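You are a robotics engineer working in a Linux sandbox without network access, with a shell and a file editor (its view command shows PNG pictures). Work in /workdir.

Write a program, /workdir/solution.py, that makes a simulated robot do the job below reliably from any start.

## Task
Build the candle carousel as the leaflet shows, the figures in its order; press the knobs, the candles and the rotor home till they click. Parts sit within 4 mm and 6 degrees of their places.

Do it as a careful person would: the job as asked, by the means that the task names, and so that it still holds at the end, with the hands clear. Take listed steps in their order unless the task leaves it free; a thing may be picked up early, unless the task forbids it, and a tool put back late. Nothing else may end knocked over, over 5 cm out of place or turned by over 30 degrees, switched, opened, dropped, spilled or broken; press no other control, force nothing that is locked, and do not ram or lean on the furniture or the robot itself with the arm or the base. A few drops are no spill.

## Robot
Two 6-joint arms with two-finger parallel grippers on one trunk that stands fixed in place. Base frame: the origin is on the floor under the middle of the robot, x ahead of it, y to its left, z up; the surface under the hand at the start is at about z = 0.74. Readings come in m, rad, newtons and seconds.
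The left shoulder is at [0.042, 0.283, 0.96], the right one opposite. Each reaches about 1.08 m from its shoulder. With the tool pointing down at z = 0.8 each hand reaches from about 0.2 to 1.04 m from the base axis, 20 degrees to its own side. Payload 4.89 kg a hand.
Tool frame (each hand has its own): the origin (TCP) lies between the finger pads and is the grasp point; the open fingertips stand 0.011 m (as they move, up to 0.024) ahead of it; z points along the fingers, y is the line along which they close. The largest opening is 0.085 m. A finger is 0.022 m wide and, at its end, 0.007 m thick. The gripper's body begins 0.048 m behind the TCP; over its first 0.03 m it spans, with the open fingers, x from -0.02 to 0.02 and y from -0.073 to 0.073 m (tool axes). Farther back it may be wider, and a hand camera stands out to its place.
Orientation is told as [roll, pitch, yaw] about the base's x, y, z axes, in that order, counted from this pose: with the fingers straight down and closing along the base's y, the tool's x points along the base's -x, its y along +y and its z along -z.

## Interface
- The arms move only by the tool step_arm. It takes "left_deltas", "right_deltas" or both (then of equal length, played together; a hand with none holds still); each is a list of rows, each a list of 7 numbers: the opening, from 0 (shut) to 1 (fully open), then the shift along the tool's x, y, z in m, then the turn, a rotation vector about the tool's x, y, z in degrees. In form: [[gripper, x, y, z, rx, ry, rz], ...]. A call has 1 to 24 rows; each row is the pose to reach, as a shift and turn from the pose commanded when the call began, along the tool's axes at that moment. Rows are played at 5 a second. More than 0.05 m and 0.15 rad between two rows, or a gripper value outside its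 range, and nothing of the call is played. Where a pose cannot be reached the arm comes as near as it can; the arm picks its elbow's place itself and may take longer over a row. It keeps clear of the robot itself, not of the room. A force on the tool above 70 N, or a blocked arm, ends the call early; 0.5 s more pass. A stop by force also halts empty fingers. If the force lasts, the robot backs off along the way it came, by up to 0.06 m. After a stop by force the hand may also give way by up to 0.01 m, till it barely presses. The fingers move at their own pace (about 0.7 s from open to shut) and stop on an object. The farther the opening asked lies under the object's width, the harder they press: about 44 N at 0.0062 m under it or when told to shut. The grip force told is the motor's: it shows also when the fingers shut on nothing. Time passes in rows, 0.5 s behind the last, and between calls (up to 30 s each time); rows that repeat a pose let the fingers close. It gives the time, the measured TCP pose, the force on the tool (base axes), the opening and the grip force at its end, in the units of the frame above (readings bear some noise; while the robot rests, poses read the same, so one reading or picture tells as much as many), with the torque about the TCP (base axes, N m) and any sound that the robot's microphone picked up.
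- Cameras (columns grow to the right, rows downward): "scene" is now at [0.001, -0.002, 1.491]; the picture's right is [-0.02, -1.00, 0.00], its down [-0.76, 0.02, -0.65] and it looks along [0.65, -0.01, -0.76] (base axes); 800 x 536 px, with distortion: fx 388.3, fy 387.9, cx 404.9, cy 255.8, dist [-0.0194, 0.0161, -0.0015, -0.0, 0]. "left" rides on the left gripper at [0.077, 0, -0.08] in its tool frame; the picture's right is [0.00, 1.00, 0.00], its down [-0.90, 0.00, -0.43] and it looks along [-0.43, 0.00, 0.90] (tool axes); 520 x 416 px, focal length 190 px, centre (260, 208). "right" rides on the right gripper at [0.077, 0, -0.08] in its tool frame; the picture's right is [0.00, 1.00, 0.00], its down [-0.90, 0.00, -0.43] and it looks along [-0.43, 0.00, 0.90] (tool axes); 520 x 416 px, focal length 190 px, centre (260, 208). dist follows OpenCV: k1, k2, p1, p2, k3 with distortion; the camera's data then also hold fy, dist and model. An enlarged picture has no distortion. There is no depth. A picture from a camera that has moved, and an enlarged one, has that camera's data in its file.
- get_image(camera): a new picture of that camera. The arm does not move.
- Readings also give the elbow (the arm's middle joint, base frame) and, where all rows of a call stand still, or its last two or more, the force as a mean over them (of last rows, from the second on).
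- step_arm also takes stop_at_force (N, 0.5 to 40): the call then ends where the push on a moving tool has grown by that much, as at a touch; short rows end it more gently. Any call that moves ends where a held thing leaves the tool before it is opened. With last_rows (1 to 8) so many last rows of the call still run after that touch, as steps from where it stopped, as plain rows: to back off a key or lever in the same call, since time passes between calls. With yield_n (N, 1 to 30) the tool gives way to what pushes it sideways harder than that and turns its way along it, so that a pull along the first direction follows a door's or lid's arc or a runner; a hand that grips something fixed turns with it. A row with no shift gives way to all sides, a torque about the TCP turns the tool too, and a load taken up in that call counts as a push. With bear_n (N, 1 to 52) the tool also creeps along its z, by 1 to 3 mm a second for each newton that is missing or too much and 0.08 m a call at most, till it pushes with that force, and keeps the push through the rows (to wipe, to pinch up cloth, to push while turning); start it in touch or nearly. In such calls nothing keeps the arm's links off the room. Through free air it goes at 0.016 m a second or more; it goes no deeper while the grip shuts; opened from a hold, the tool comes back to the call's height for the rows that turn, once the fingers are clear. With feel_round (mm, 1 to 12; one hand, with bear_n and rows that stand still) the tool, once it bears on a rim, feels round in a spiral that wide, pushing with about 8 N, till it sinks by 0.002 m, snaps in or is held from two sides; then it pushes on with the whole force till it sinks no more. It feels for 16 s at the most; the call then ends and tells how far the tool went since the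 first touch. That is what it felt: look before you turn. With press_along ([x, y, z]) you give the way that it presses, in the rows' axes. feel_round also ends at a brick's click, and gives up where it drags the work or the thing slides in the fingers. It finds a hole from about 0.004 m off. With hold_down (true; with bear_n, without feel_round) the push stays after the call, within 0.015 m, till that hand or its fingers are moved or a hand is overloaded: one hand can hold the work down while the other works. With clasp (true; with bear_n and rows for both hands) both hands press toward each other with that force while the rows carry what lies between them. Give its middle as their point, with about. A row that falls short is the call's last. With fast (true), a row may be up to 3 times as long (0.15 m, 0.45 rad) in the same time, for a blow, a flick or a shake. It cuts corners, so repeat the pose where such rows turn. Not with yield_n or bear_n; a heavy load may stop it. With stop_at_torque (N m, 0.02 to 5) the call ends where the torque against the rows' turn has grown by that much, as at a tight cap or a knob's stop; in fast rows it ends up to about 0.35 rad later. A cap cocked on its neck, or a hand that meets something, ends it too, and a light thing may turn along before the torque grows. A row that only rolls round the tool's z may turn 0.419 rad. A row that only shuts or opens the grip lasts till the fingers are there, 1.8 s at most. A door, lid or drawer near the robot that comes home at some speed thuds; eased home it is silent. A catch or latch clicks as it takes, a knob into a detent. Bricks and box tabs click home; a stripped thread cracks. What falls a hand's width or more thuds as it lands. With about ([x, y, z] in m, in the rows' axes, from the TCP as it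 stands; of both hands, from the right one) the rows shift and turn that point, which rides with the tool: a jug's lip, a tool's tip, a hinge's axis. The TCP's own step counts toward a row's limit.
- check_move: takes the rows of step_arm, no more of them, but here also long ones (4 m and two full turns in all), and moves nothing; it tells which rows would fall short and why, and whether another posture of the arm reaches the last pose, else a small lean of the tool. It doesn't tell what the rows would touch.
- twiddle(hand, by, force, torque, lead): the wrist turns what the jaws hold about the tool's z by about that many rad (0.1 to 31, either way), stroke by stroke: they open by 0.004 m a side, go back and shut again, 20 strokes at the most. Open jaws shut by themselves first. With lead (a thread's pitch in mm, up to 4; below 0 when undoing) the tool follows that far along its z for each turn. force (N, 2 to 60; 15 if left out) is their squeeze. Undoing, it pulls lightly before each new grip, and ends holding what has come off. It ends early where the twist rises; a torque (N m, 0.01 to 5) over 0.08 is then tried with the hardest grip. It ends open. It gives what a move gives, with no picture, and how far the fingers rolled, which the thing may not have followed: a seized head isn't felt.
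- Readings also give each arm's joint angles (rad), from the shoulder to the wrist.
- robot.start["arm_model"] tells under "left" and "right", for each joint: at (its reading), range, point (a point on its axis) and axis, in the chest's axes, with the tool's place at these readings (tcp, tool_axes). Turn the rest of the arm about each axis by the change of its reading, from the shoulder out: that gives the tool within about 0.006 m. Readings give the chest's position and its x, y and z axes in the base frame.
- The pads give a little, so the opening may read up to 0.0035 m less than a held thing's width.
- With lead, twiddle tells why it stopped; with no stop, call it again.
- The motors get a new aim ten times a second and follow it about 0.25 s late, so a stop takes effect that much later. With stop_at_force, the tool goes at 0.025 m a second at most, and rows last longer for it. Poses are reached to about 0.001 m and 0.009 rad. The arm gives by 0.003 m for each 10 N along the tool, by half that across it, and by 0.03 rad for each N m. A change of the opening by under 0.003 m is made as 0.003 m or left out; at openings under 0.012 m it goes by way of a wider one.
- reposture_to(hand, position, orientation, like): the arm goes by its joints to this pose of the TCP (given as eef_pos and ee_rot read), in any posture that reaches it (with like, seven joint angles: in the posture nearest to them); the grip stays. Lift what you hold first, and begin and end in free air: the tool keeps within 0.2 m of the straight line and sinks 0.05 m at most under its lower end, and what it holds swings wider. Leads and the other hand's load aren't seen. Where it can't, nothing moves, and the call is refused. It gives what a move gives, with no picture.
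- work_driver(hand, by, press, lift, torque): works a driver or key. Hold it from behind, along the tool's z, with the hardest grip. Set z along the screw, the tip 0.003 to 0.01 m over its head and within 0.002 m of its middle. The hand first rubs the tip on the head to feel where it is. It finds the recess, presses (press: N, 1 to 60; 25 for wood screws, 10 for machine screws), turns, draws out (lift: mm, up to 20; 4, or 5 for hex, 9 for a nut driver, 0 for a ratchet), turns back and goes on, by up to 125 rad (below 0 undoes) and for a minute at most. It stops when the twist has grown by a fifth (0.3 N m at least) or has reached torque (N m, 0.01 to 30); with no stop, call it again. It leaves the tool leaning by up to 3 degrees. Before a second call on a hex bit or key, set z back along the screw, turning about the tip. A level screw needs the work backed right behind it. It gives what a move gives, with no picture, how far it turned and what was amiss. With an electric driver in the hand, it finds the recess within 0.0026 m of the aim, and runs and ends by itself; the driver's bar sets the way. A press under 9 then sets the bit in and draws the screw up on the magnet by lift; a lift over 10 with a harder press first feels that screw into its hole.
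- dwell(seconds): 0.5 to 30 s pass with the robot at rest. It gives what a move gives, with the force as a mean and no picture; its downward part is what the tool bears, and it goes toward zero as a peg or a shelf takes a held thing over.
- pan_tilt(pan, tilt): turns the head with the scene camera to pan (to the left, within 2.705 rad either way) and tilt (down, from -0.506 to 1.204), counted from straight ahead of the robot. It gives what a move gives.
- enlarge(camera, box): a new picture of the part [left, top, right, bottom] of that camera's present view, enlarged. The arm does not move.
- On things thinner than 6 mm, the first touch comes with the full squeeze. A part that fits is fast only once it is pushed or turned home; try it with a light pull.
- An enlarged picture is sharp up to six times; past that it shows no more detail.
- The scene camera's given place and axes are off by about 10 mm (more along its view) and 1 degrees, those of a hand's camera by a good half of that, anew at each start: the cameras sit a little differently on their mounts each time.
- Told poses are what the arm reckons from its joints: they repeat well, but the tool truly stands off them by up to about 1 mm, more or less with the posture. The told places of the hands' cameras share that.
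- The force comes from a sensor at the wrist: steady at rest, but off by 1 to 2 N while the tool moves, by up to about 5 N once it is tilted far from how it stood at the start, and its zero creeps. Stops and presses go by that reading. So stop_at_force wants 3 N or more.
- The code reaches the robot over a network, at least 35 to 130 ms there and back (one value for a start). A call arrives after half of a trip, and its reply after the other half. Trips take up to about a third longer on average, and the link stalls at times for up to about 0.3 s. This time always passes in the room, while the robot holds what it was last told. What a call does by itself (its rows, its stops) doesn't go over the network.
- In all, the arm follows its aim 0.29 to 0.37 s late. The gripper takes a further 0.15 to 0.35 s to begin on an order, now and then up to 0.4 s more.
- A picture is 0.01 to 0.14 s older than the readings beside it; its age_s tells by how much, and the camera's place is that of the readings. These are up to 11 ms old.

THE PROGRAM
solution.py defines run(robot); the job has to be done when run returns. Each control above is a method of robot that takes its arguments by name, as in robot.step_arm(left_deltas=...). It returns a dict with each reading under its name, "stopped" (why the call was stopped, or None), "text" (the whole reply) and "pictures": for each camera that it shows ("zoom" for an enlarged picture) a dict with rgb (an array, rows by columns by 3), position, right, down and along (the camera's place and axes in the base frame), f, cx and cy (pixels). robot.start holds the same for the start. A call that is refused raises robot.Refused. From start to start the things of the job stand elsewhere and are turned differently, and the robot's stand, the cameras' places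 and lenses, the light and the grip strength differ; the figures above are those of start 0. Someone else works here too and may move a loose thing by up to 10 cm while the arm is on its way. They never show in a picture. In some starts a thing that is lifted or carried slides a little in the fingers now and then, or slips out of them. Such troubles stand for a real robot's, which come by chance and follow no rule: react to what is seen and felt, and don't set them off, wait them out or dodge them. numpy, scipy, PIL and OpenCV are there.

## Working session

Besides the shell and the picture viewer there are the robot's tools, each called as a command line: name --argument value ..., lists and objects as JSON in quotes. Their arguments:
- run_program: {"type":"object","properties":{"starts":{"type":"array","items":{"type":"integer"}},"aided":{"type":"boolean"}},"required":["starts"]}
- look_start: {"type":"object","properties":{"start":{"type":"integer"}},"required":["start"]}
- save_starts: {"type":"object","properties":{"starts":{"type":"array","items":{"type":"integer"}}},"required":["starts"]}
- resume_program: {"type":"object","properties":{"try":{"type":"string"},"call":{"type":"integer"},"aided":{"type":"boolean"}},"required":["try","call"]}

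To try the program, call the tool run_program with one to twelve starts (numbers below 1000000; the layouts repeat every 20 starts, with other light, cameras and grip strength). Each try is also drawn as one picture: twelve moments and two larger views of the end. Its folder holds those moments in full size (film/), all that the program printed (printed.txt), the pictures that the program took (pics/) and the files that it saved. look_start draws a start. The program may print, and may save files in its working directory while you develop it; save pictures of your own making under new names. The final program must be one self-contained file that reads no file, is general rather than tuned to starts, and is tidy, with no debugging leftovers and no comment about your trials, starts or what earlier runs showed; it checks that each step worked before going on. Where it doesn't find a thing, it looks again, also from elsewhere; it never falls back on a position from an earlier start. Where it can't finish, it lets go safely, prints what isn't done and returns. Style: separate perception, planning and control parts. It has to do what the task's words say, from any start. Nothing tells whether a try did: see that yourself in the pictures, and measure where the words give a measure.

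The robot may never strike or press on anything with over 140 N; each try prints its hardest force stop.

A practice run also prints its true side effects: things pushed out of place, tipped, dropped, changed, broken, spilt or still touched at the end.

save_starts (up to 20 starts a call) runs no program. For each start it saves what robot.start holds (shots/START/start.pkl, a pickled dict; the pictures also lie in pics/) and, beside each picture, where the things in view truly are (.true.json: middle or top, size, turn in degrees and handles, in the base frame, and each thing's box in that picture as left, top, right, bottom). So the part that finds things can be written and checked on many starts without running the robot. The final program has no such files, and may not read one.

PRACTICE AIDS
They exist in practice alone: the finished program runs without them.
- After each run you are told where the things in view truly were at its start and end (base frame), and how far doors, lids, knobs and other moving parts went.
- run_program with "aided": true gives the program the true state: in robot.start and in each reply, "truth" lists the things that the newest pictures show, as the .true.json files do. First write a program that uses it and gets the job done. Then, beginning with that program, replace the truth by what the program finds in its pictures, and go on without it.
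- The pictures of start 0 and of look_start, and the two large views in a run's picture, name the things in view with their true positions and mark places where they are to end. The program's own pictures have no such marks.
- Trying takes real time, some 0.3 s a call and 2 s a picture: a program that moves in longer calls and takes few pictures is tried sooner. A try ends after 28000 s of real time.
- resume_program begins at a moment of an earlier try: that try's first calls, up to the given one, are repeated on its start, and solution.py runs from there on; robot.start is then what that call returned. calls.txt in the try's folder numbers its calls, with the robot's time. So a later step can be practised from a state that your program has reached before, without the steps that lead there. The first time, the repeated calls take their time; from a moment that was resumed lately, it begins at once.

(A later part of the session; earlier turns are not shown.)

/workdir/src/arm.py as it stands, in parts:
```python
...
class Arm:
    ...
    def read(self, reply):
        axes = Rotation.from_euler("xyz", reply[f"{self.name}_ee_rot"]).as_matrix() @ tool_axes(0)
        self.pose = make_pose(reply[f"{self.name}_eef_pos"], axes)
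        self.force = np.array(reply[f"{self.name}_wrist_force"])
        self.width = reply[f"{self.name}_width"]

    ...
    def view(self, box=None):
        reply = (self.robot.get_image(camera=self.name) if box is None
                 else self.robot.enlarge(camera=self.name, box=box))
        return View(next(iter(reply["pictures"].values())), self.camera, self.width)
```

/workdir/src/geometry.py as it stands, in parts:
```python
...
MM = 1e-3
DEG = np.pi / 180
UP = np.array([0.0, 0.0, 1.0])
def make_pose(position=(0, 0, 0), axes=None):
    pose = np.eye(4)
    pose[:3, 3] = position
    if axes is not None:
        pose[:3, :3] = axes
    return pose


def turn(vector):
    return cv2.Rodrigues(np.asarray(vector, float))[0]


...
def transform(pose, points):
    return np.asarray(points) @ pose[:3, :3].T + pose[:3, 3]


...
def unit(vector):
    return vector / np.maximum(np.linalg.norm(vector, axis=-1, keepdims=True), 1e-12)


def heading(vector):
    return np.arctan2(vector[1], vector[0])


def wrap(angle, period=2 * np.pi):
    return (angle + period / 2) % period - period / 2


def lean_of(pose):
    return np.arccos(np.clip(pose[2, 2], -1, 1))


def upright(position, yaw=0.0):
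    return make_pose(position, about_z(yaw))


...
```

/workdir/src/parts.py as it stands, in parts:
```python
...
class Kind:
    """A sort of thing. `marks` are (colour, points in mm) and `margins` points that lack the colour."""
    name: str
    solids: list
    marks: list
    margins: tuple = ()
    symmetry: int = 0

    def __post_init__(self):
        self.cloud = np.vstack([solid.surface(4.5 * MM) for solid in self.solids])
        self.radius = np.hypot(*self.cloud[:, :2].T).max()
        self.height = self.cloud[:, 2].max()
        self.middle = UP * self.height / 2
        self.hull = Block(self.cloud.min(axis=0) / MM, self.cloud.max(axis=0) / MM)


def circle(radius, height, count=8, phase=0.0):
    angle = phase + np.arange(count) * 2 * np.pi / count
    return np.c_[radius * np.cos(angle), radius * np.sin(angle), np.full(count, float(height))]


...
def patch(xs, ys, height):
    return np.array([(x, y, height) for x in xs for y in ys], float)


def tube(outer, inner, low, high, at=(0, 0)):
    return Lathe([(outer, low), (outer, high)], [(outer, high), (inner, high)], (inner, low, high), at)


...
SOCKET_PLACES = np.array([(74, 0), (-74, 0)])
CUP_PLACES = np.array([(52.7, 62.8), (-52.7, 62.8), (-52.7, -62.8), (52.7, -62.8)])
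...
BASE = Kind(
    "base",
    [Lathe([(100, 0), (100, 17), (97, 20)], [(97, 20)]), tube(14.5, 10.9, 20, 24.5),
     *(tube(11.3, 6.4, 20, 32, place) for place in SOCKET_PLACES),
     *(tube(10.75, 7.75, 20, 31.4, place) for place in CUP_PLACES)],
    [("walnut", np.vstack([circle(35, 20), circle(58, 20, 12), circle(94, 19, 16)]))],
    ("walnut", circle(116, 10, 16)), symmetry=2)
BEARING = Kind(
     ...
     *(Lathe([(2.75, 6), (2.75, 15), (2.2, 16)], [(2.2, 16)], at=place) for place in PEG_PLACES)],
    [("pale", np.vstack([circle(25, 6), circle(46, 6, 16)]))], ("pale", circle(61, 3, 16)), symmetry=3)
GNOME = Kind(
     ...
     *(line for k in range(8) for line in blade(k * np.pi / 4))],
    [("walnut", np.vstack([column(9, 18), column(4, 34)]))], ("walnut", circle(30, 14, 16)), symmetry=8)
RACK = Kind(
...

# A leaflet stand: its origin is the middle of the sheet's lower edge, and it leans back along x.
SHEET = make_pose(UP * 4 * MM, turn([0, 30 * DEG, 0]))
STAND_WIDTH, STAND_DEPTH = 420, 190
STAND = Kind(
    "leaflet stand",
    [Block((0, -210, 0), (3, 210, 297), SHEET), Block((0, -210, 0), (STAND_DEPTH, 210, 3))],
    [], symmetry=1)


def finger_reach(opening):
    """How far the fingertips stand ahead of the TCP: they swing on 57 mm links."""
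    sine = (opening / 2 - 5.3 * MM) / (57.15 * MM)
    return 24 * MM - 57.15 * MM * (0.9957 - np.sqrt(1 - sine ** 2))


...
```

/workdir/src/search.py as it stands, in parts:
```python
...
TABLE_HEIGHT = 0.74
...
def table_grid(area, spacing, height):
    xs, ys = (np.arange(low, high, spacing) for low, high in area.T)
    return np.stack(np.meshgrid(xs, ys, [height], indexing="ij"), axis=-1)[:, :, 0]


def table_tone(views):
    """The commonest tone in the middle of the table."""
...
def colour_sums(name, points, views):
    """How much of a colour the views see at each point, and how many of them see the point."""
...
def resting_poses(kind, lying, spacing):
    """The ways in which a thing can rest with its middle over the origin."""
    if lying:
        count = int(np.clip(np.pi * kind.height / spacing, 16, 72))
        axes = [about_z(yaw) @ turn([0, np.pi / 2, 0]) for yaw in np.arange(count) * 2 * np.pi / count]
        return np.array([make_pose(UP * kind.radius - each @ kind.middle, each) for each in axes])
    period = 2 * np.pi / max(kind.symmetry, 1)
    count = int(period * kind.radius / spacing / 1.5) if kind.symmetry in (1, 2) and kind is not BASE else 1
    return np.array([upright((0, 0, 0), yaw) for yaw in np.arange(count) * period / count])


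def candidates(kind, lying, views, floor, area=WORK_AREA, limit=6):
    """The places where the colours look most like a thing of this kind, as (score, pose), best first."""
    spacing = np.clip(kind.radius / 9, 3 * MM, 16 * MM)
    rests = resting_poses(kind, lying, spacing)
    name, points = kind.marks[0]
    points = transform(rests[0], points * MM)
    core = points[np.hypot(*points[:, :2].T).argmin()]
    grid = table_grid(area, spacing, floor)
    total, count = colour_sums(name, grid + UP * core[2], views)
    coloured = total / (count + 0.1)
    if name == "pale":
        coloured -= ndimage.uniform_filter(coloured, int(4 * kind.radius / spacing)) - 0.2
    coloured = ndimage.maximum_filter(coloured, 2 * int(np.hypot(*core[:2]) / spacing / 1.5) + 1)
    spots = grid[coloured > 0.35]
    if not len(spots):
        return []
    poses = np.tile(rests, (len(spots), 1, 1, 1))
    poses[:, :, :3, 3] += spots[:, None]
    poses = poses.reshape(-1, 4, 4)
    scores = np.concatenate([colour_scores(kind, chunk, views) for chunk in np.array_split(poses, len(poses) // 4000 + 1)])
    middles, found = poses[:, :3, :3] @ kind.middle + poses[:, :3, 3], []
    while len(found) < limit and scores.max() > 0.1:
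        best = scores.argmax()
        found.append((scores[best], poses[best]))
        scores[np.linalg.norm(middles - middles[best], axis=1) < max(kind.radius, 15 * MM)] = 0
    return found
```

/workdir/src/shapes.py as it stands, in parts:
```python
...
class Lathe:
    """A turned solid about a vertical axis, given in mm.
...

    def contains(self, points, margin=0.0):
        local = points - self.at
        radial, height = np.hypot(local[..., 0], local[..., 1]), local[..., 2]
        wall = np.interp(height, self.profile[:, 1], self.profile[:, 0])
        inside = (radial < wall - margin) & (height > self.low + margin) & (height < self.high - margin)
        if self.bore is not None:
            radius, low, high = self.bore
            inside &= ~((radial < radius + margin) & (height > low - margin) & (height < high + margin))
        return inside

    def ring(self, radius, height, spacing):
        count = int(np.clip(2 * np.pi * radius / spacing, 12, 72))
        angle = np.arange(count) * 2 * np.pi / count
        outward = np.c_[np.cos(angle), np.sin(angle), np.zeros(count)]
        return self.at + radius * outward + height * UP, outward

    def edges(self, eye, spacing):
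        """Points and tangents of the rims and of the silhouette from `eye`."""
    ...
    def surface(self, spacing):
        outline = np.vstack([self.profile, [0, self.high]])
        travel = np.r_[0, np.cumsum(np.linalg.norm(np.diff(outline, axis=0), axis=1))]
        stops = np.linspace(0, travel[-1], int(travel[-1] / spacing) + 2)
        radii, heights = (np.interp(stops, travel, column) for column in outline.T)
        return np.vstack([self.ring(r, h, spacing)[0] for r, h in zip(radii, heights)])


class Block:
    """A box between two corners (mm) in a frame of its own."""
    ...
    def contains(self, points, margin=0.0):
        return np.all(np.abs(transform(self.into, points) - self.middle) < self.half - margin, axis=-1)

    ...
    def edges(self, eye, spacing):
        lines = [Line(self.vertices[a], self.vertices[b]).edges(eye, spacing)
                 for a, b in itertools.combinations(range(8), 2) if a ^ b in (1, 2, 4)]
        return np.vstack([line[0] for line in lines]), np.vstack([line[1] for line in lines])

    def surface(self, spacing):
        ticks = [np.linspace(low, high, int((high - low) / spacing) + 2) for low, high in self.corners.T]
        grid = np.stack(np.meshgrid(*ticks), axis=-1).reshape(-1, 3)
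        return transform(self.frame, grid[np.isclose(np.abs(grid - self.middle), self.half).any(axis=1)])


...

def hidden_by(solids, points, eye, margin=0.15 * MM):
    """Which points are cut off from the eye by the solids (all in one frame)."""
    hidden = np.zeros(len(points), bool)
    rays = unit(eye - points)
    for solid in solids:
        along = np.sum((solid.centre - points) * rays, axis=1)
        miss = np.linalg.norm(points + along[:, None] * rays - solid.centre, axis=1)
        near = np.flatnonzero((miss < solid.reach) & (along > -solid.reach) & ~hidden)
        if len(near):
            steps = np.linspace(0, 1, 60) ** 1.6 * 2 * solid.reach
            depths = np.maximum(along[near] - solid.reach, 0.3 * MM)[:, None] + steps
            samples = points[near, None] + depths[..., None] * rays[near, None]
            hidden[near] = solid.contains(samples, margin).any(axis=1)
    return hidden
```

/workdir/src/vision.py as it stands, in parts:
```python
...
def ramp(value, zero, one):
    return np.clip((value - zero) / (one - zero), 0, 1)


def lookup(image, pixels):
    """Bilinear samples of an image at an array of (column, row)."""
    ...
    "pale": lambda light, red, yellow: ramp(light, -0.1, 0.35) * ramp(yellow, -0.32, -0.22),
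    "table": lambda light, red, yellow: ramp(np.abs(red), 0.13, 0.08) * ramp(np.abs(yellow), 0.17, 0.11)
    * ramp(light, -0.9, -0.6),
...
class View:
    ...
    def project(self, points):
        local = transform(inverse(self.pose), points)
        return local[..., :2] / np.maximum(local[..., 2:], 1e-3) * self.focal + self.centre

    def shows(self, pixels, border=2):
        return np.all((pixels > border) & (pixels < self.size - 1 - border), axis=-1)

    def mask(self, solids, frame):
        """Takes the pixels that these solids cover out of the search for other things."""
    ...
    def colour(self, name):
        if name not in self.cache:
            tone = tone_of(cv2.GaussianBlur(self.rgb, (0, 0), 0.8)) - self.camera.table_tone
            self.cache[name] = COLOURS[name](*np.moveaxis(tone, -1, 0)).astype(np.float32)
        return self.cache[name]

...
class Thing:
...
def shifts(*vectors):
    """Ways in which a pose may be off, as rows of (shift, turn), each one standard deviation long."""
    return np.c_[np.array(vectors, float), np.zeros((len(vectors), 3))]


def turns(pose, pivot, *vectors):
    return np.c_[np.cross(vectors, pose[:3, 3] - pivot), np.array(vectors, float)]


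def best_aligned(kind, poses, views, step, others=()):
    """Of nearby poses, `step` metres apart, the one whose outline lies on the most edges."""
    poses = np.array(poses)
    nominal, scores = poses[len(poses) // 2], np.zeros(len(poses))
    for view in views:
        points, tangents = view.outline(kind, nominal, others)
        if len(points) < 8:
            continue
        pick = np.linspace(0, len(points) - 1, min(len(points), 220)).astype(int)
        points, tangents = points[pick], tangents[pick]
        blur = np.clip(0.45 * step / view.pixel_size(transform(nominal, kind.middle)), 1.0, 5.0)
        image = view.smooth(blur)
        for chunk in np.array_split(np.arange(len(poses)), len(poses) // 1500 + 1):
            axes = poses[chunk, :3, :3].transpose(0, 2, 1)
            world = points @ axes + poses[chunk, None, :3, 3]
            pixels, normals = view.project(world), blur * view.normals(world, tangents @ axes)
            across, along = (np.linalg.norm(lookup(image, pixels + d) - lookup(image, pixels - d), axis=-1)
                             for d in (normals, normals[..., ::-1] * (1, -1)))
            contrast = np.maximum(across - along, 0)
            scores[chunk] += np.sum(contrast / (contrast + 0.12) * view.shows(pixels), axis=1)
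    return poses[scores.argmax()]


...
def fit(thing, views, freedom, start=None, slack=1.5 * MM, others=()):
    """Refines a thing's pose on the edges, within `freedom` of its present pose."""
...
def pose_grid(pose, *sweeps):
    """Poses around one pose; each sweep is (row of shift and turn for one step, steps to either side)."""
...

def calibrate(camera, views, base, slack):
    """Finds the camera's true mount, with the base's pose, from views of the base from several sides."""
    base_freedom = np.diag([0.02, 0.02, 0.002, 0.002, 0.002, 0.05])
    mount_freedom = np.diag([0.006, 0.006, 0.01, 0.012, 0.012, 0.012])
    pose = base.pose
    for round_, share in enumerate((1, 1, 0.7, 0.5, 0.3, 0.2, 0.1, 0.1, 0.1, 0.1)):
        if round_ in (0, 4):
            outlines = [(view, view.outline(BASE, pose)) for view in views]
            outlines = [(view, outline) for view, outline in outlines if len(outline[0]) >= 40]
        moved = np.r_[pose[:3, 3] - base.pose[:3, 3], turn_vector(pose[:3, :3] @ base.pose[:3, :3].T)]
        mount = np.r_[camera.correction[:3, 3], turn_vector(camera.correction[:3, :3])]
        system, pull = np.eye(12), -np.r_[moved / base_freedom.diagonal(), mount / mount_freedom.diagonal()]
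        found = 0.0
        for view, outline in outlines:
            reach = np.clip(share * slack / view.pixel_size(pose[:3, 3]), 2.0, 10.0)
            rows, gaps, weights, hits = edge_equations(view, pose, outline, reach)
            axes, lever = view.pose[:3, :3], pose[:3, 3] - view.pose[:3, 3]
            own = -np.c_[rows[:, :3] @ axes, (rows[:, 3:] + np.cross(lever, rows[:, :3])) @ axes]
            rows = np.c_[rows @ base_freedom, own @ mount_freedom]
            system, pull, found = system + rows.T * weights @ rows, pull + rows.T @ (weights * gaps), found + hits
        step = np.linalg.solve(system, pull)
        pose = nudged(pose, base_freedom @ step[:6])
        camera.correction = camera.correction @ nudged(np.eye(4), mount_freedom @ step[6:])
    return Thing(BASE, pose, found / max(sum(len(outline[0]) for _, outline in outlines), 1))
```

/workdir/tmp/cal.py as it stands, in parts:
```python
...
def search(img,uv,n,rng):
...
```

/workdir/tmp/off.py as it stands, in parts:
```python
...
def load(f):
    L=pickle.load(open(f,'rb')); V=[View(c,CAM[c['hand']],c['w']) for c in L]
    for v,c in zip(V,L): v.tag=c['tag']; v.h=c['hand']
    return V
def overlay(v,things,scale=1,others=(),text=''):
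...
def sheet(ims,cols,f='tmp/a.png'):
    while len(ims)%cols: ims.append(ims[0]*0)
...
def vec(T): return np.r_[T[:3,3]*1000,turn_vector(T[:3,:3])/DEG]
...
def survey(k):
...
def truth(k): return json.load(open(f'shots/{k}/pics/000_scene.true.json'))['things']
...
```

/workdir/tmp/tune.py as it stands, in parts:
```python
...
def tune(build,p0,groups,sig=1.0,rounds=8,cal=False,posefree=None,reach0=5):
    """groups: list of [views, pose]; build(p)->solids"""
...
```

```bash
cd /workdir; python - <<'EOF'
p='src/parts.py'; t=open(p).read()
t=t.replace('''    [Lathe([(100, 0), (100, 17), (97, 20)], [(97, 20)]), tube(14.5, 10.9, 20, 24.5),
     *(tube(11.3, 6.4, 20, 32, place) for place in SOCKET_PLACES),
     *(tube(10.75, 7.75, 20, 31.4, place) for place in CUP_PLACES)],
    [("walnut", np.vstack([circle(35, 20), circle(58, 20, 12), circle(94, 19, 16)]))],
    ("walnut", circle(116, 10, 16)), symmetry=2)''','''    [Lathe([(99.8, 0), (99.8, 14.7), (96, 18.4)], [(96, 18.4)]), tube(14.45, 10.95, 18.4, 24.5),
     *(tube(11.3, 6.3, 18.4, 31.8, place) for place in SOCKET_PLACES),
     *(tube(10.8, 7.65, 18.4, 31.1, place) for place in CUP_PLACES)],
    [("walnut", np.vstack([circle(35, 18), circle(58, 18, 12), circle(94, 18, 16)]))],
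    ("walnut", circle(116, 10, 16)), symmetry=2, wheel=True)''')
t=t.replace('''    """A sort of thing. `marks` are (colour, points in mm) and `margins` points that lack the colour."""''','''    """A sort of thing.

    marks: (colour, points in mm); margins: (colour, points that lack it); symmetry: how often it repeats
    in a turn, 0 if it is round; wheel: round as a whole, so that only details show how it is turned.
    """''')
t=t.replace('''    symmetry: int = 0
''','''    symmetry: int = 0
    wheel: bool = False
''')
t=t.replace("symmetry=3)","symmetry=3, wheel=True)").replace("symmetry=8)","symmetry=8, wheel=True)")
open(p,'w').write(t)
p='src/vision.py'; t=open(p).read()
t=t.replace('''    """Of nearby poses, `step` metres apart, the one whose outline lies on the most edges."""''','''    """Of nearby poses, `step` metres apart, the one whose outline lies on the most edges, with its score."""''')
t=t.replace("    return poses[scores.argmax()]","    return scores.max(), poses[scores.argmax()]")
t=t.replace('''def calibrate(camera, views, base, slack):''','''def calibrate(camera, views, base, slack, height_doubt):''')
t=t.replace("np.diag([0.02, 0.02, 0.002, 0.002, 0.002, 0.05])","np.diag([0.02, 0.02, height_doubt, 0.001, 0.001, 0.05])")
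open(p,'w').write(t)
p='src/search.py'; t=open(p).read()
t=t.replace("if kind.symmetry in (1, 2) and kind is not BASE else 1","if kind.symmetry and not kind.wheel else 1")
t+='''

def lies(pose):
    return lean_of(pose) > 45 * DEG


def aligned(kind, pose, views, reach, others=(), turn_known=True):
    """The pose slid over the table by up to `reach`, and turned, till its outline lies on edges."""
    step, middle = reach / 3, transform(pose, kind.middle)
    slides = [(row, 3) for row in shifts((step, 0, 0), (0, step, 0))]
    if not (kind.symmetry or lies(pose)):
        return best_aligned(kind, pose_grid(pose, *slides), views, step, others)[1]
    swing = min(step / max(kind.radius, kind.height / 2), 8 * DEG)
    sweep = (turns(pose, middle, UP * swing)[0], 3)
    pose = best_aligned(kind, pose_grid(pose, *slides, sweep), views, step, others)[1]
    if kind.wheel and not turn_known:
        sweep = (np.r_[0, 0, 0, UP * 2.5 * DEG], 4)
        starts = [pose @ upright((0, 0, 0), yaw) for yaw in np.arange(0, 2 * np.pi / kind.symmetry, 22.5 * DEG)]
        slides = [(row / 2, 1) for row, _ in slides]
        pose = max((best_aligned(kind, pose_grid(start, *slides, sweep), views, step, others) for start in starts),
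                   key=lambda found: found[0])[1]
    return pose


def table_freedom(thing, reach):
    """How a thing that rests on a level surface may be off."""
    freedom = shifts((reach, 0, 0), (0, reach, 0), (0, 0, 1.2 * MM))
    if thing.kind.symmetry or lies(thing.pose):
        freedom = np.vstack([freedom, turns(thing.pose, thing.middle, UP * 10 * DEG)])
    return freedom


def sharpen(thing, views, reach, others=(), turn_known=True):
    """Measures a resting thing that is within `reach` of where it is thought to be."""
    start = Thing(thing.kind, aligned(thing.kind, thing.pose, views, reach, others, turn_known))
    return fit(start, views, table_freedom(start, reach), slack=reach / 2, others=others)


def find_base(cameras, views):
    """Finds the base and uses it to correct the cameras' mounts."""
    for camera in cameras:
        camera.table_tone = table_tone([view for view in views if view.camera is camera])
    for _, rough in candidates(BASE, False, views, TABLE_HEIGHT, limit=3):
        found = []
        for camera in cameras:
            own = [view for view in views if view.camera is camera]
            camera.correction = np.eye(4)
            base = Thing(BASE, aligned(BASE, rough, own, 18 * MM, turn_known=False))
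            for slack in (12 * MM, 4 * MM):
                base = calibrate(camera, own, base, slack, 0.3 * MM)
            found.append(base)
        if min(base.quality for base in found) > 0.7:
            return found[0]
    return None
'''
open(p,'w').write(t)
EOF
cat > tmp/t5.py <<'EOF'
exec(open('tmp/off.py').read())
from search import *
out={}
for k in range(20):
    t=time.time()
    cams,V=survey(k)
    b=find_base(list(cams.values()),V); tr=truth(k)[0]
    if b is None: print(k,'FAIL'); continue
    print(k,round(time.time()-t,1),np.round(vec(b.pose)[:3]-np.r_[tr['centre'][:2],.74]*1000,1),round(wrap(heading(b.pose[:3,0])/DEG-tr['yaw'],180),1),round(b.quality,2),*[np.round(vec(c.correction),1) for c in cams.values()])
    out[k]=({h:(c.correction,c.table_tone) for h,c in cams.items()},b.pose)
pickle.dump(out,open('tmp/cals.pkl','wb'))
EOF
cat >> tmp/off.py <<'EOF'
def csurvey(k):
    cams,V=survey(k); c,p=pickle.load(open('tmp/cals.pkl','rb'))[k]
    for h in cams: cams[h].correction,cams[h].table_tone=c[h]
    return V,Thing(BASE,p)
EOF
python tmp/t5.py
```

```text
0 1.9 [ 0.3  0.6 -0.1] 0.4 0.95 [-2.9  0.6 -9.5 -0.5 -0.2 -0.3] [ -0.7   4.2 -14.    0.2  -1.    0.2]
1 1.5 [ 0.4 -0.8 -0. ] 0.3 0.96 [ 0.5  0.2 -4.1 -0.1  0.1 -0.1] [ 0.2 -0.5 -1.9  0.6  0.7 -0. ]
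2 1.7 [ 2.8 -1.1 -0.2] -0.4 0.96 [-2.5  4.5  2.1 -0.6 -0.1  0.4] [ 0.8 -3.5 -4.2  0.2 -0.1 -0. ]
3 1.8 [-0.7  0.8 -0.1] 0.2 0.97 [-0.5  0.7  3.9  0.2 -0.2  0.3] [ 4.3 -4.   3.   0.4 -0.4  0.2]
4 1.8 [-0.7  0.8 -0.1] 0.4 0.95 [3.3 0.4 1.  0.2 0.1 0.5] [ 5.1 -0.8  5.3  0.5  0.1 -0.4]
5 1.9 [-0.4  0.2 -0.2] 0.4 0.96 [ 0.3 -1.7 -1.4  0.7  0.3 -0.4] [ 4.2 -0.8 -4.5 -0.   0.4  0.8]
6 1.5 [-0.8 -0.7  0. ] -0.1 0.95 [ 1.6 -2.3  9.1 -0.3 -0.2  0.1] [-3.1 -6.7  0.7 -0.   0.3 -0.2]
7 1.6 [-0.5 -0.7 -0. ] 0.0 0.96 [ 4.3  0.1 -8.5 -0.7 -0.6  0. ] [ 4.3  6.5  2.6 -0.   0.1  0. ]
8 1.7 [ 0.8 -0.6  0. ] -0.1 0.96 [-1.5 -0.2  6.4 -0.   0.4  0.1] [ 3.1 -1.5 -7.7  0.  -0.9  0.2]
9 1.8 [-0.9 -0.6 -0.1] -0.1 0.97 [-3.6  1.  -5.2 -0.2  0.5  0.4] [ 6.6 -1.8 -6.  -0.1  0.4  0.2]
10 1.8 [-0.4  0.3 -0. ] 0.3 0.97 [ -4.2   5.3 -12.7  -0.1   0.9   0.5] [ 0.6  3.1  2.7 -0.2  0.  -0.3]
11 1.8 [ 0.6 -1.3 -0.2] -0.3 0.94 [ 0.9 -0.9 -7.4 -0.3 -0.2 -0. ] [ 4.   2.  -8.2  0.3 -0.2 -1.1]
12 1.8 [-0.2 -0.4 -0.1] 0.0 0.97 [-0.6  7.3 -2.3  0.3 -0.5  0.2] [-7.5  4.8  3.2 -0.   0.3  0.1]
13 1.8 [-1.   0.5  0.2] -0.5 0.93 [ -4.3   6.  -10.9  -0.9   0.1  -0.3] [ 1.9 -3.4  8.5  0.3 -0.4  0. ]
14 1.7 [0.7 0.4 0. ] -0.2 0.91 [ 3.7  2.9  9.9  0.6 -0.5  0.1] [-1.8 -2.7  2.9  0.   0.   0.2]
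15 1.8 [ 0.2 -0.4 -0.3] -0.5 0.95 [ 0.1 -4.2 18.2  0.2  0.  -0.1] [ 1.2  2.9 -0.7 -0.   0.1  0.4]
16 1.9 [ 0.3  0.3 -0. ] 0.4 0.97 [ 5.8  0.5 -8.6  0.7 -0.1  0.2] [ 8.4 -3.8  8.3 -0.3 -0.3 -0.5]
17 1.8 [-0.9  0.  -0.1] -0.1 0.97 [ 3.9  1.5 -3.4  0.2  0.   0.1] [ 2.  -4.8 -7.8  0.1  0.1  0.1]
18 1.8 [ 1.1 -0.  -0.2] -0.2 0.96 [-5.2  2.3 -1.3 -0.1 -0.1  0.3] [ 4.6  3.7 -4.4  0.3 -0.   0. ]
19 1.9 [ 2.  -0.2 -0.1] 0.5 0.96 [-2.6  5.2  0.2  0.   0.2 -0.2] [ 4.  -2.6 -3.8  0.5 -0.3 -0. ]
```

```bash
cd /workdir; cat > tmp/t8.py <<'EOF'
exec(open('tmp/off.py').read())
from search import *
ims=[]
for k in range(20):
    V,b=csurvey(k)
    G=table_grid(np.array([(0.1, -0.85), (1.25, 0.85)]),.004,.741)
    best=np.zeros(G.shape[:2]); rgb=np.zeros(G.shape[:2]+(3,),np.uint8); sc=np.full(G.shape[:2],-9.)
    for v in V:
        uv=v.project(G); s=v.shows(uv); t=lookup(v.colour('table'),uv); d=np.linalg.norm(G-v.pose[:3,3],axis=-1)
        q=np.where(s,t-d,-9); m=q>sc; sc[m]=q[m]; rgb[m]=lookup(v.rgb,uv)[m]
    im=rgb[::-1,::-1,::-1].copy(); cv2.putText(im,str(k),(4,16),0,.6,(255,255,0),2); ims.append(im)
sheet(ims,5)
EOF
python tmp/t8.py
```

```text
(no output)
```

View /workdir/tmp/a.png

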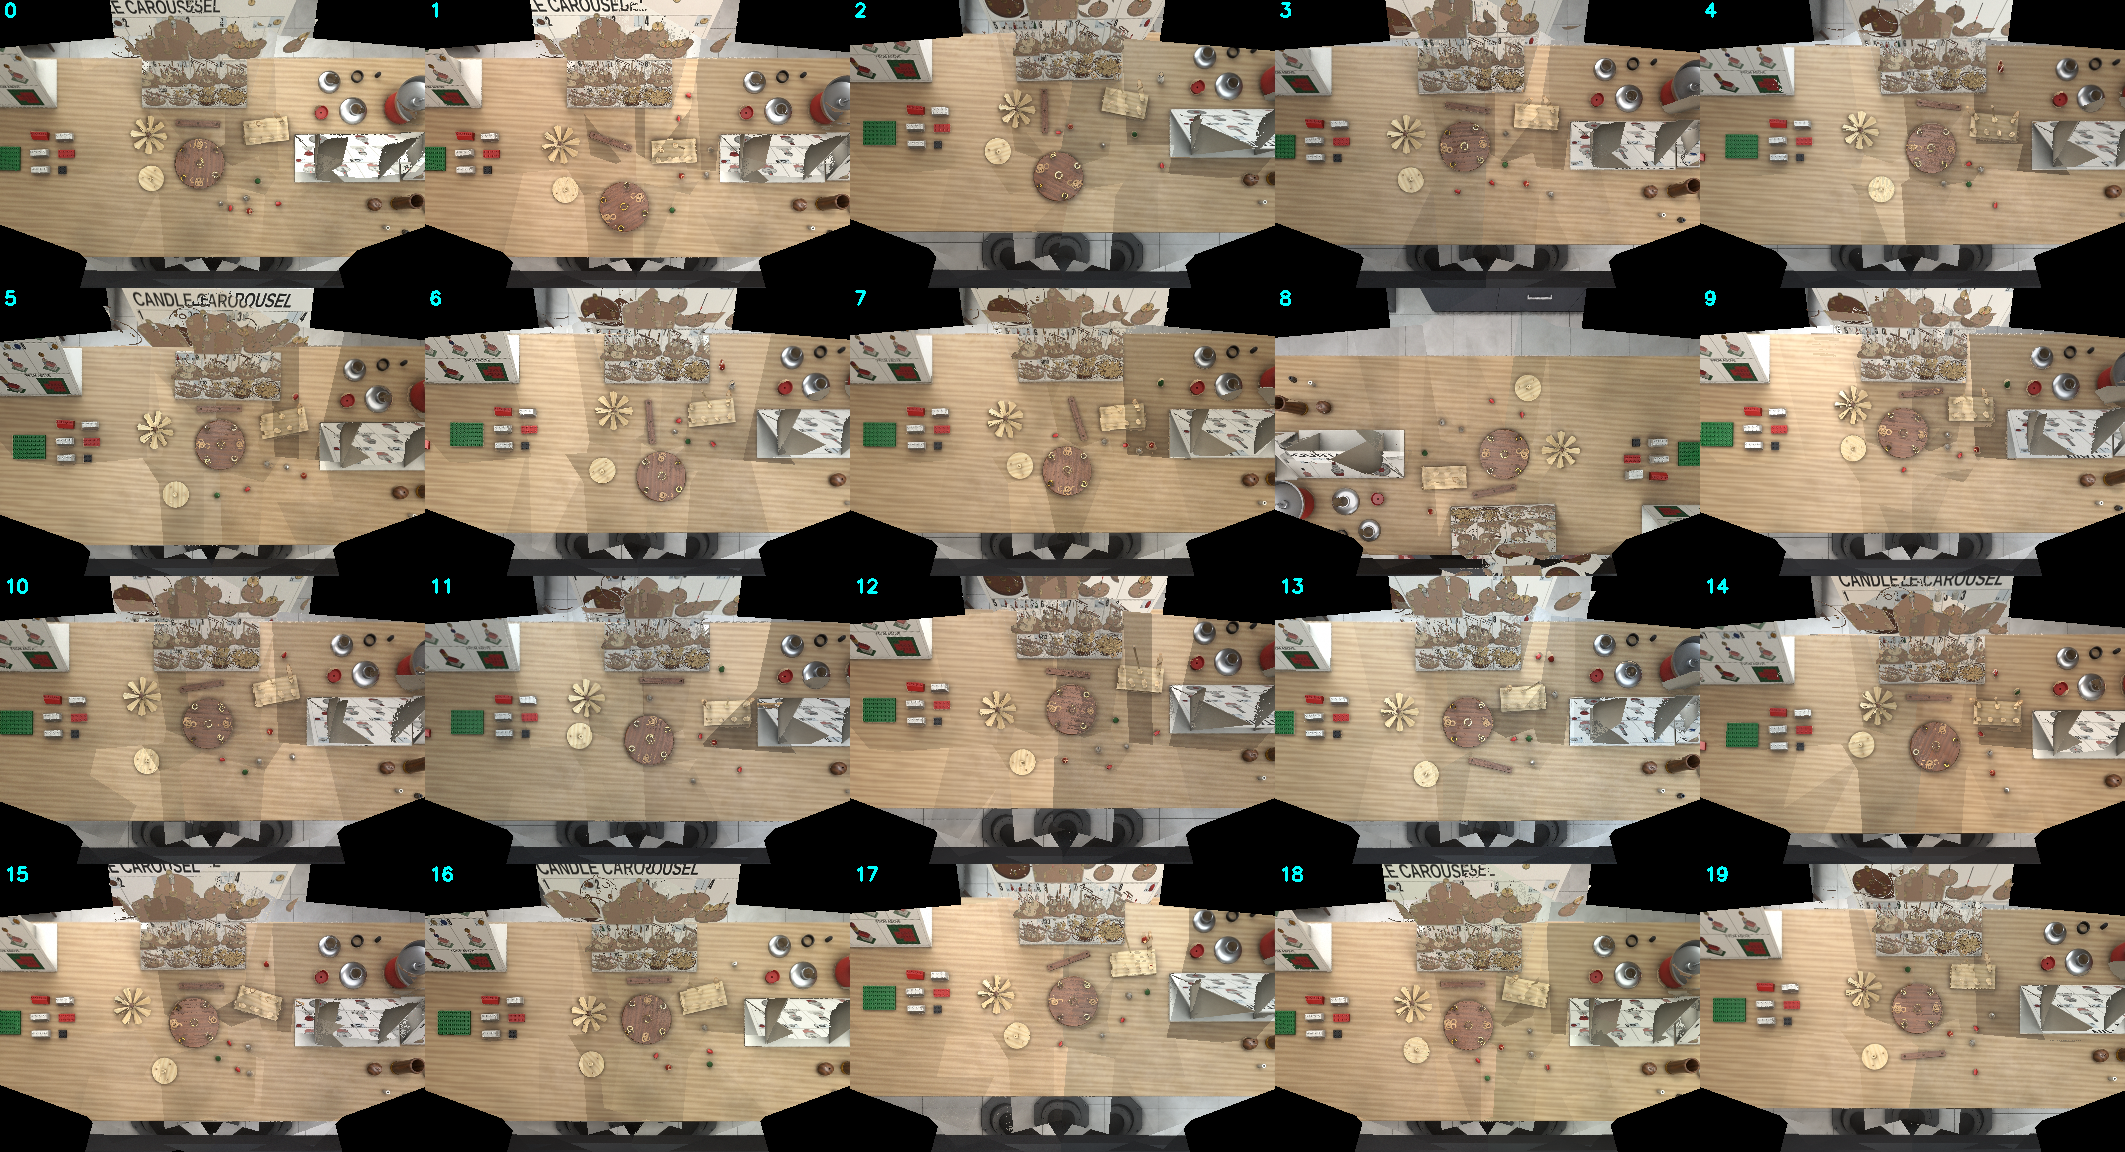

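```bash
cd /workdir; cat > tmp/t9.py <<'EOF'
exec(open('tmp/off.py').read()); exec(open('tmp/tune.py').read())
from search import *
V,b=csurvey(0)
cs=pickle.load(open('tmp/cals.pkl','rb'))[0][0]
V8=[v for v in load('runs/008_start0/log.pkl') if v.tag=='survey']
S=[Thing(STAND,upright([.82,.065,.74],0)),Thing(STAND,upright([.71,-.54,.74],np.pi))]
sheet([overlay(V8[i],S,2) for i in (1,2,3,6)],2)
EOF
python tmp/t9.py
```

```text
(no output)
```

View /workdir/tmp/a.png

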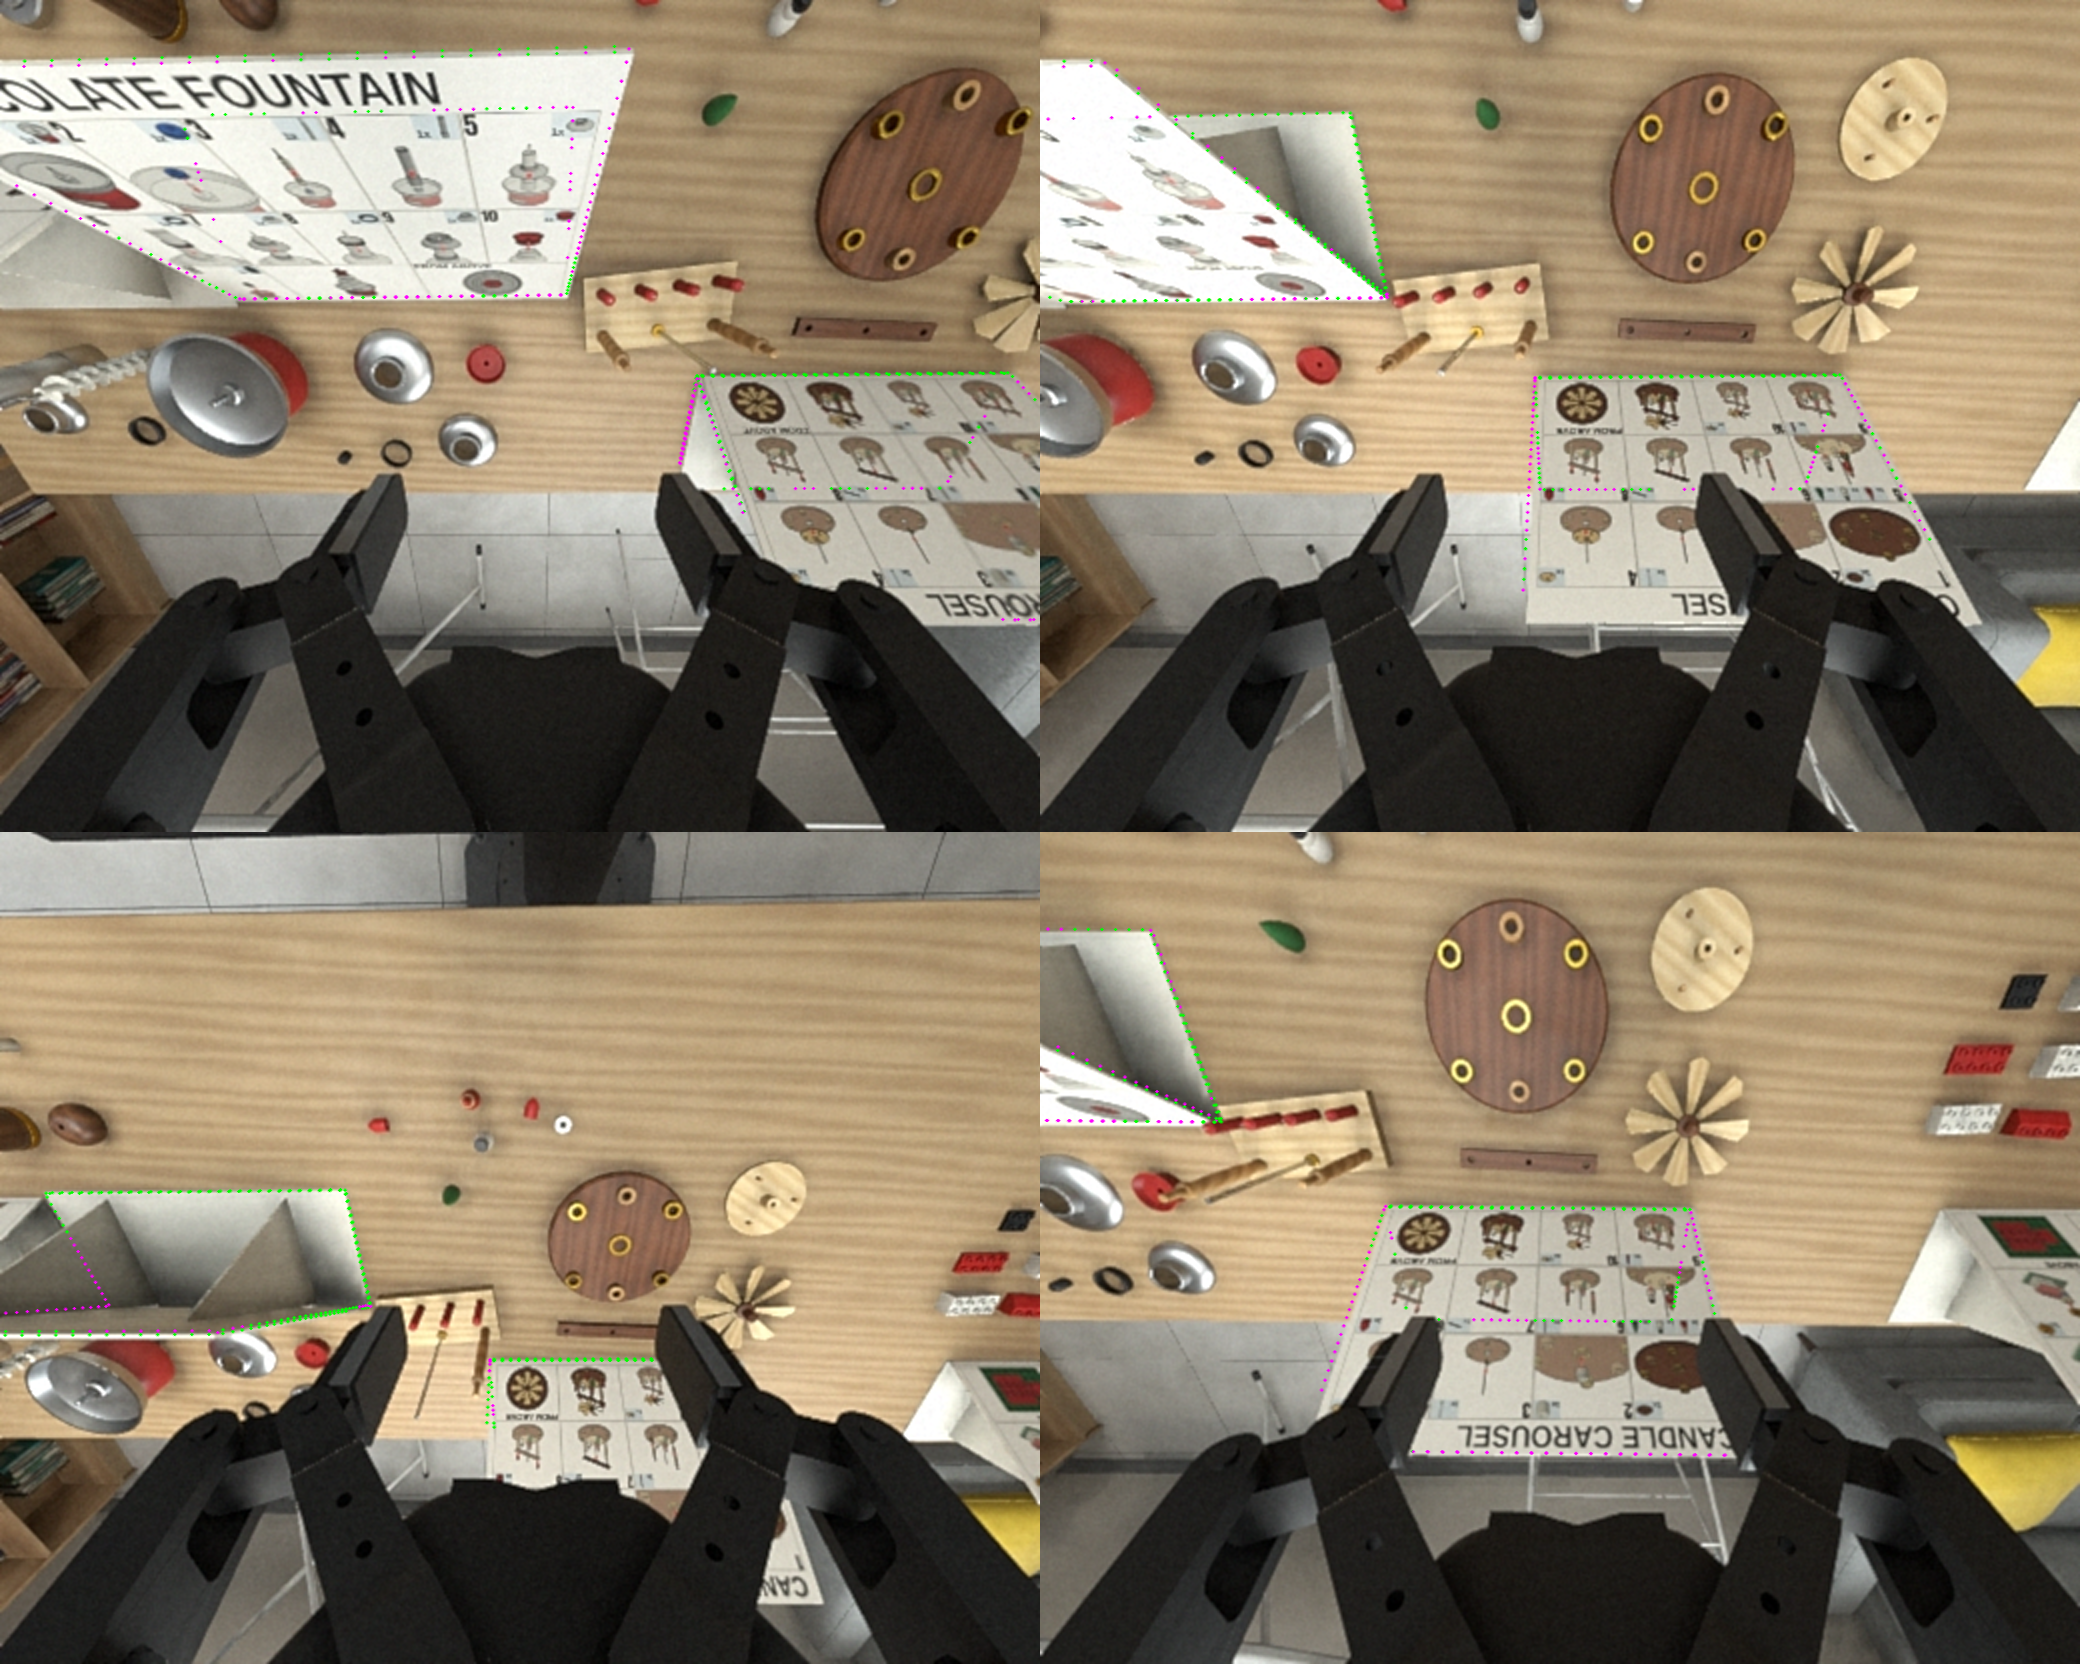

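```bash
cd /workdir; python - <<'EOF'
p='src/shapes.py'; t=open(p).read()
a=t.index('def hidden_by')
t=t[:a]+'''def hidden_by(solids, points, eye, margin=0.15 * MM):
    """Which points are cut off from the eye by the solids (all in one frame)."""
    hidden = np.zeros(len(points), bool)
    rays = unit(eye - points)
    for solid in solids:
        along = np.sum((solid.centre - points) * rays, axis=1)
        miss = np.linalg.norm(points + along[:, None] * rays - solid.centre, axis=1)
        near = np.flatnonzero((miss < solid.reach) & (along > -solid.reach) & ~hidden)
        if len(near):
            hidden[near] = solid.cuts(points[near], eye, margin)
    return hidden
'''
t=t.replace('''    def ring(self, radius, height, spacing):''','''    def cuts(self, points, eye, margin):
        rays = unit(eye - points)
        first = np.maximum(np.sum((self.centre - points) * rays, axis=1) - self.reach, 0.3 * MM)
        depths = first[:, None] + np.linspace(0, 1, 60) ** 1.6 * 2 * self.reach
        return self.contains(points[:, None] + depths[..., None] * rays[:, None], margin).any(axis=1)

    def ring(self, radius, height, spacing):''')
t=t.replace('''    def contains(self, points, margin=0.0):
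        return np.all(np.abs(transform(self.into, points) - self.middle) < self.half - margin, axis=-1)
''','''    def cuts(self, points, eye, margin):
        start = transform(self.into, points) - self.middle
        run = transform(self.into, eye) - self.middle - start + 1e-12
        near, far = np.sort([(side * (self.half - margin) - start) / run for side in (-1, 1)], axis=0)
        return np.maximum(near.max(axis=1), 0) < np.minimum(far.min(axis=1), 1)
''')
open(p,'w').write(t)
p='src/parts.py'; t=open(p).read()
a=t.index('# A leaflet stand'); b=t.index('def finger_reach')
t=t[:a]+'''# A leaflet stand: its origin is the middle of the sheet's lower edge, and it leans back along x.
SHEET = make_pose(UP * 4 * MM, turn([0, 30 * DEG, 0]))
STAND = Kind(
    "leaflet stand",
    [Block((-2, -210, 0), (2, 210, 299), SHEET), Block((0, -210, 0), (190, 210, 3))],
    [("paper", np.vstack([patch([14], (-180, -90, 0, 90, 180), 26), patch([70], (-190, 190), 125),
                          patch([138], (-190, -60, 60, 190), 243), patch([90, 170], (-190, 190), 3)]))],
    ("paper", np.vstack([patch([-25], (-180, -90, 0, 90, 180), 0), patch((20, 90, 160), (-235, 235), 0),
                         patch([70], (-235, 235), 125), patch([162], (-150, 150), 285)])), symmetry=1)


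'''+t[b:]
t=t.replace('''        self.cloud = np.vstack([solid.surface(4.5 * MM) for solid in self.solids])''','''        self.cloud = np.vstack([solid.surface(max(4 * MM, solid.reach / 25)) for solid in self.solids])''')
open(p,'w').write(t)
p='src/vision.py'; t=open(p).read()
t=t.replace('''    "table": lambda''','''    "paper": lambda light, red, yellow: ramp(red + yellow, -0.14, -0.28) * ramp(light, -1.2, -0.8),
    "table": lambda''')
open(p,'w').write(t)
p='src/search.py'; t=open(p).read()
a=t.index('    spacing = np.clip(kind.radius / 9'); b=t.index('    if not len(spots)')
t=t[:a]+'''    spacing = np.clip(kind.radius / 10, 3 * MM, 20 * MM)
    rests = resting_poses(kind, lying, spacing)
    marks, margins = (transform(rests[0], points * MM) for _, points in (kind.marks[0], kind.margins))
    core, rim = (points[np.hypot(*points[:, :2].T).argmin()] for points in (marks, margins))
    grid = table_grid(area, spacing, floor)
    total, count = colour_sums(kind.marks[0][0], grid + UP * core[2], views)
    inside = ndimage.maximum_filter(total / (count + 0.1), 2 * round(np.hypot(*core[:2]) / spacing) + 1)
    outside = ndimage.minimum_filter(total / (count + 0.1), 2 * round(np.hypot(*rim[:2]) / spacing) + 5)
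    spots = grid[inside - outside > 0.3]
'''+t[b:]
t=t.replace("< max(kind.radius, 15 * MM)] = 0","< max(kind.radius, kind.height / 2 * lying, 15 * MM)] = 0")
open(p,'w').write(t)
EOF
cat > tmp/t10.py <<'EOF'
exec(open('tmp/off.py').read())
from search import *
for k in range(20):
    V,b=csurvey(k); t=time.time()
    for v in V: v.mask(BASE.solids,b.pose)
    C=candidates(STAND,False,V,.74,limit=4); t1=time.time()-t; s=''
    for sc,p in C:
        r=sharpen(Thing(STAND,p),V,24*MM); r=sharpen(r,V,9*MM); s+=' | %.2f q%.2f %4.0f %4.0f %6.1f'%(sc,r.quality,*vec(r.pose)[:2],heading(r.pose[:3,0])/DEG)
    print(k,'%.1f %.1f'%(t1,time.time()-t),s)
EOF
python tmp/t10.py
```

```text
0 2.9 4.1  | 0.57 q0.94  819   71   -0.0 | 0.51 q0.59  523 -540    0.3 | 0.40 q0.51  729 -328  -89.0 | 0.37 q0.29  589  642   52.6
1 2.9 4.0  | 0.58 q0.94  818   70   -0.1 | 0.50 q0.61  522 -540    0.5 | 0.40 q0.51  729 -330  -89.6 | 0.36 q0.27  596  651   53.6
2 2.6 3.5  | 0.46 q0.72  928  -29    1.1 | 0.42 q0.67  621 -641   -0.1 | 0.36 q0.98  922  729   -0.0 | 0.31 q0.09  334  514  -74.7
3 2.5 3.6  | 0.51 q0.43  879 -118    0.7 | 0.48 q0.55  875  137    1.0 | 0.47 q0.57  573 -544    0.1 | 0.35 q0.24  670  646   44.4
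4 2.6 3.5  | 0.62 q0.89  877  -88    1.2 | 0.49 q0.61  573 -690   -0.0 | 0.37 q0.95  868  680    0.0 | 0.35 q0.37  873 -648 -147.3
5 2.9 3.9  | 0.54 q0.69  523 -640    0.1 | 0.52 q0.93  803  -62   -1.1 | 0.47 q0.91  818  730    0.2 | 0.34 q0.36  804 -621 -160.1
6 2.6 3.5  | 0.61 q0.96  868  -80    0.1 | 0.49 q0.62  571 -689   -0.1 | 0.39 q0.54  781 -480  -89.8 | 0.36 q0.51  269  287 -179.9
7 2.7 3.7  | 0.57 q0.95  874  -36    0.3 | 0.46 q0.64  571 -640   -0.2 | 0.41 q0.52  878  521   89.8 | 0.36 q0.62  269 -293  179.9
8 2.6 3.8  | 0.45 q0.86  491  539   -0.1 | 0.42 q0.91  381  -62 -178.4 | 0.33 q0.54  698  331   89.5 | 0.31 q0.44  185  169  -97.5
9 2.7 3.8  | 0.55 q0.94  873   -6   -1.2 | 0.49 q0.61  571 -590    0.0 | 0.43 q0.61  780 -381  -89.9 | 0.33 q0.38  939  577  103.5
10 2.7 3.7  | 0.58 q0.93  869   21    0.1 | 0.51 q0.65  572 -589   -0.0 | 0.37 q0.40  937  569  105.5 | 0.35 q0.69  269 -291 -180.0
11 2.7 3.7  | 0.62 q0.89  868  -80   -0.1 | 0.42 q0.60  569 -690   -0.2 | 0.39 q0.51  879  470   90.4 | 0.35 q0.44  777 -480  -88.8
12 2.7 3.7  | 0.51 q0.97  918  -30    0.0 | 0.45 q0.84  811 -639  180.0 | 0.36 q0.99  919  730    0.1 | 0.34 q0.27  604 -429  -93.0
13 2.7 3.8  | 0.66 q0.90  872   74    0.5 | 0.49 q0.59  573 -542    0.1 | 0.36 q0.45  780 -329  -88.9 | 0.32 q0.27  679  642   46.7
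14 2.9 3.9  | 0.60 q0.76  819  -81   -0.1 | 0.52 q0.69  522 -691    0.1 | 0.45 q0.91  819  682   -0.1 | 0.36 q0.52  729 -482  -89.8
15 2.8 3.9  | 0.63 q0.91  827   76    0.3 | 0.55 q0.63  522 -540    0.3 | 0.39 q0.51  729 -330  -89.4 | 0.32 q0.26  587  641   53.0
16 2.9 3.8  | 0.53 q0.93  819  -29   -0.0 | 0.53 q0.72  522 -640    0.1 | 0.46 q0.92  820  731   -0.0 | 0.39 q0.35  796 -622 -159.2
17 2.7 3.7  | 0.46 q0.94  928  -40    0.1 | 0.41 q0.85  810 -637  180.0 | 0.32 q0.38  583 -429  -89.9 | 0.31 q0.99  919  731   -0.0
18 2.9 4.1  | 0.54 q0.82  820   72    0.1 | 0.53 q0.58  522 -538    0.4 | 0.37 q0.32  606  665   53.5 | 0.31 q0.41 1024  284  -87.7
19 2.6 3.6  | 0.51 q0.90  882  -68   -0.2 | 0.47 q0.82  762 -642  180.0 | 0.37 q0.52  857  517   91.2 | 0.34 q0.43  278  286  179.1
```

```bash
cd /workdir; cat > tmp/t11.py <<'EOF'
exec(open('tmp/off.py').read())
from search import *
ims=[]
for k,ix in((3,(4,5,14,15)),(5,(3,4,5,14))):
    V,b=csurvey(k)
    for name in ('rgb','paper','table'):
        for i in ix:
            v=V[i]; ims.append(v.rgb[...,::-1].copy() if name=='rgb' else cv2.cvtColor((v.colour(name)*255).astype(np.uint8),cv2.COLOR_GRAY2BGR))
sheet([cv2.resize(i,None,fx=.6,fy=.6,interpolation=cv2.INTER_AREA) for i in ims[0:4]+ims[12:16]+ims[4:8]+ims[16:20]+ims[8:12]+ims[20:24]],8)
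EOF
python tmp/t11.py
```

```text
(no output)
```

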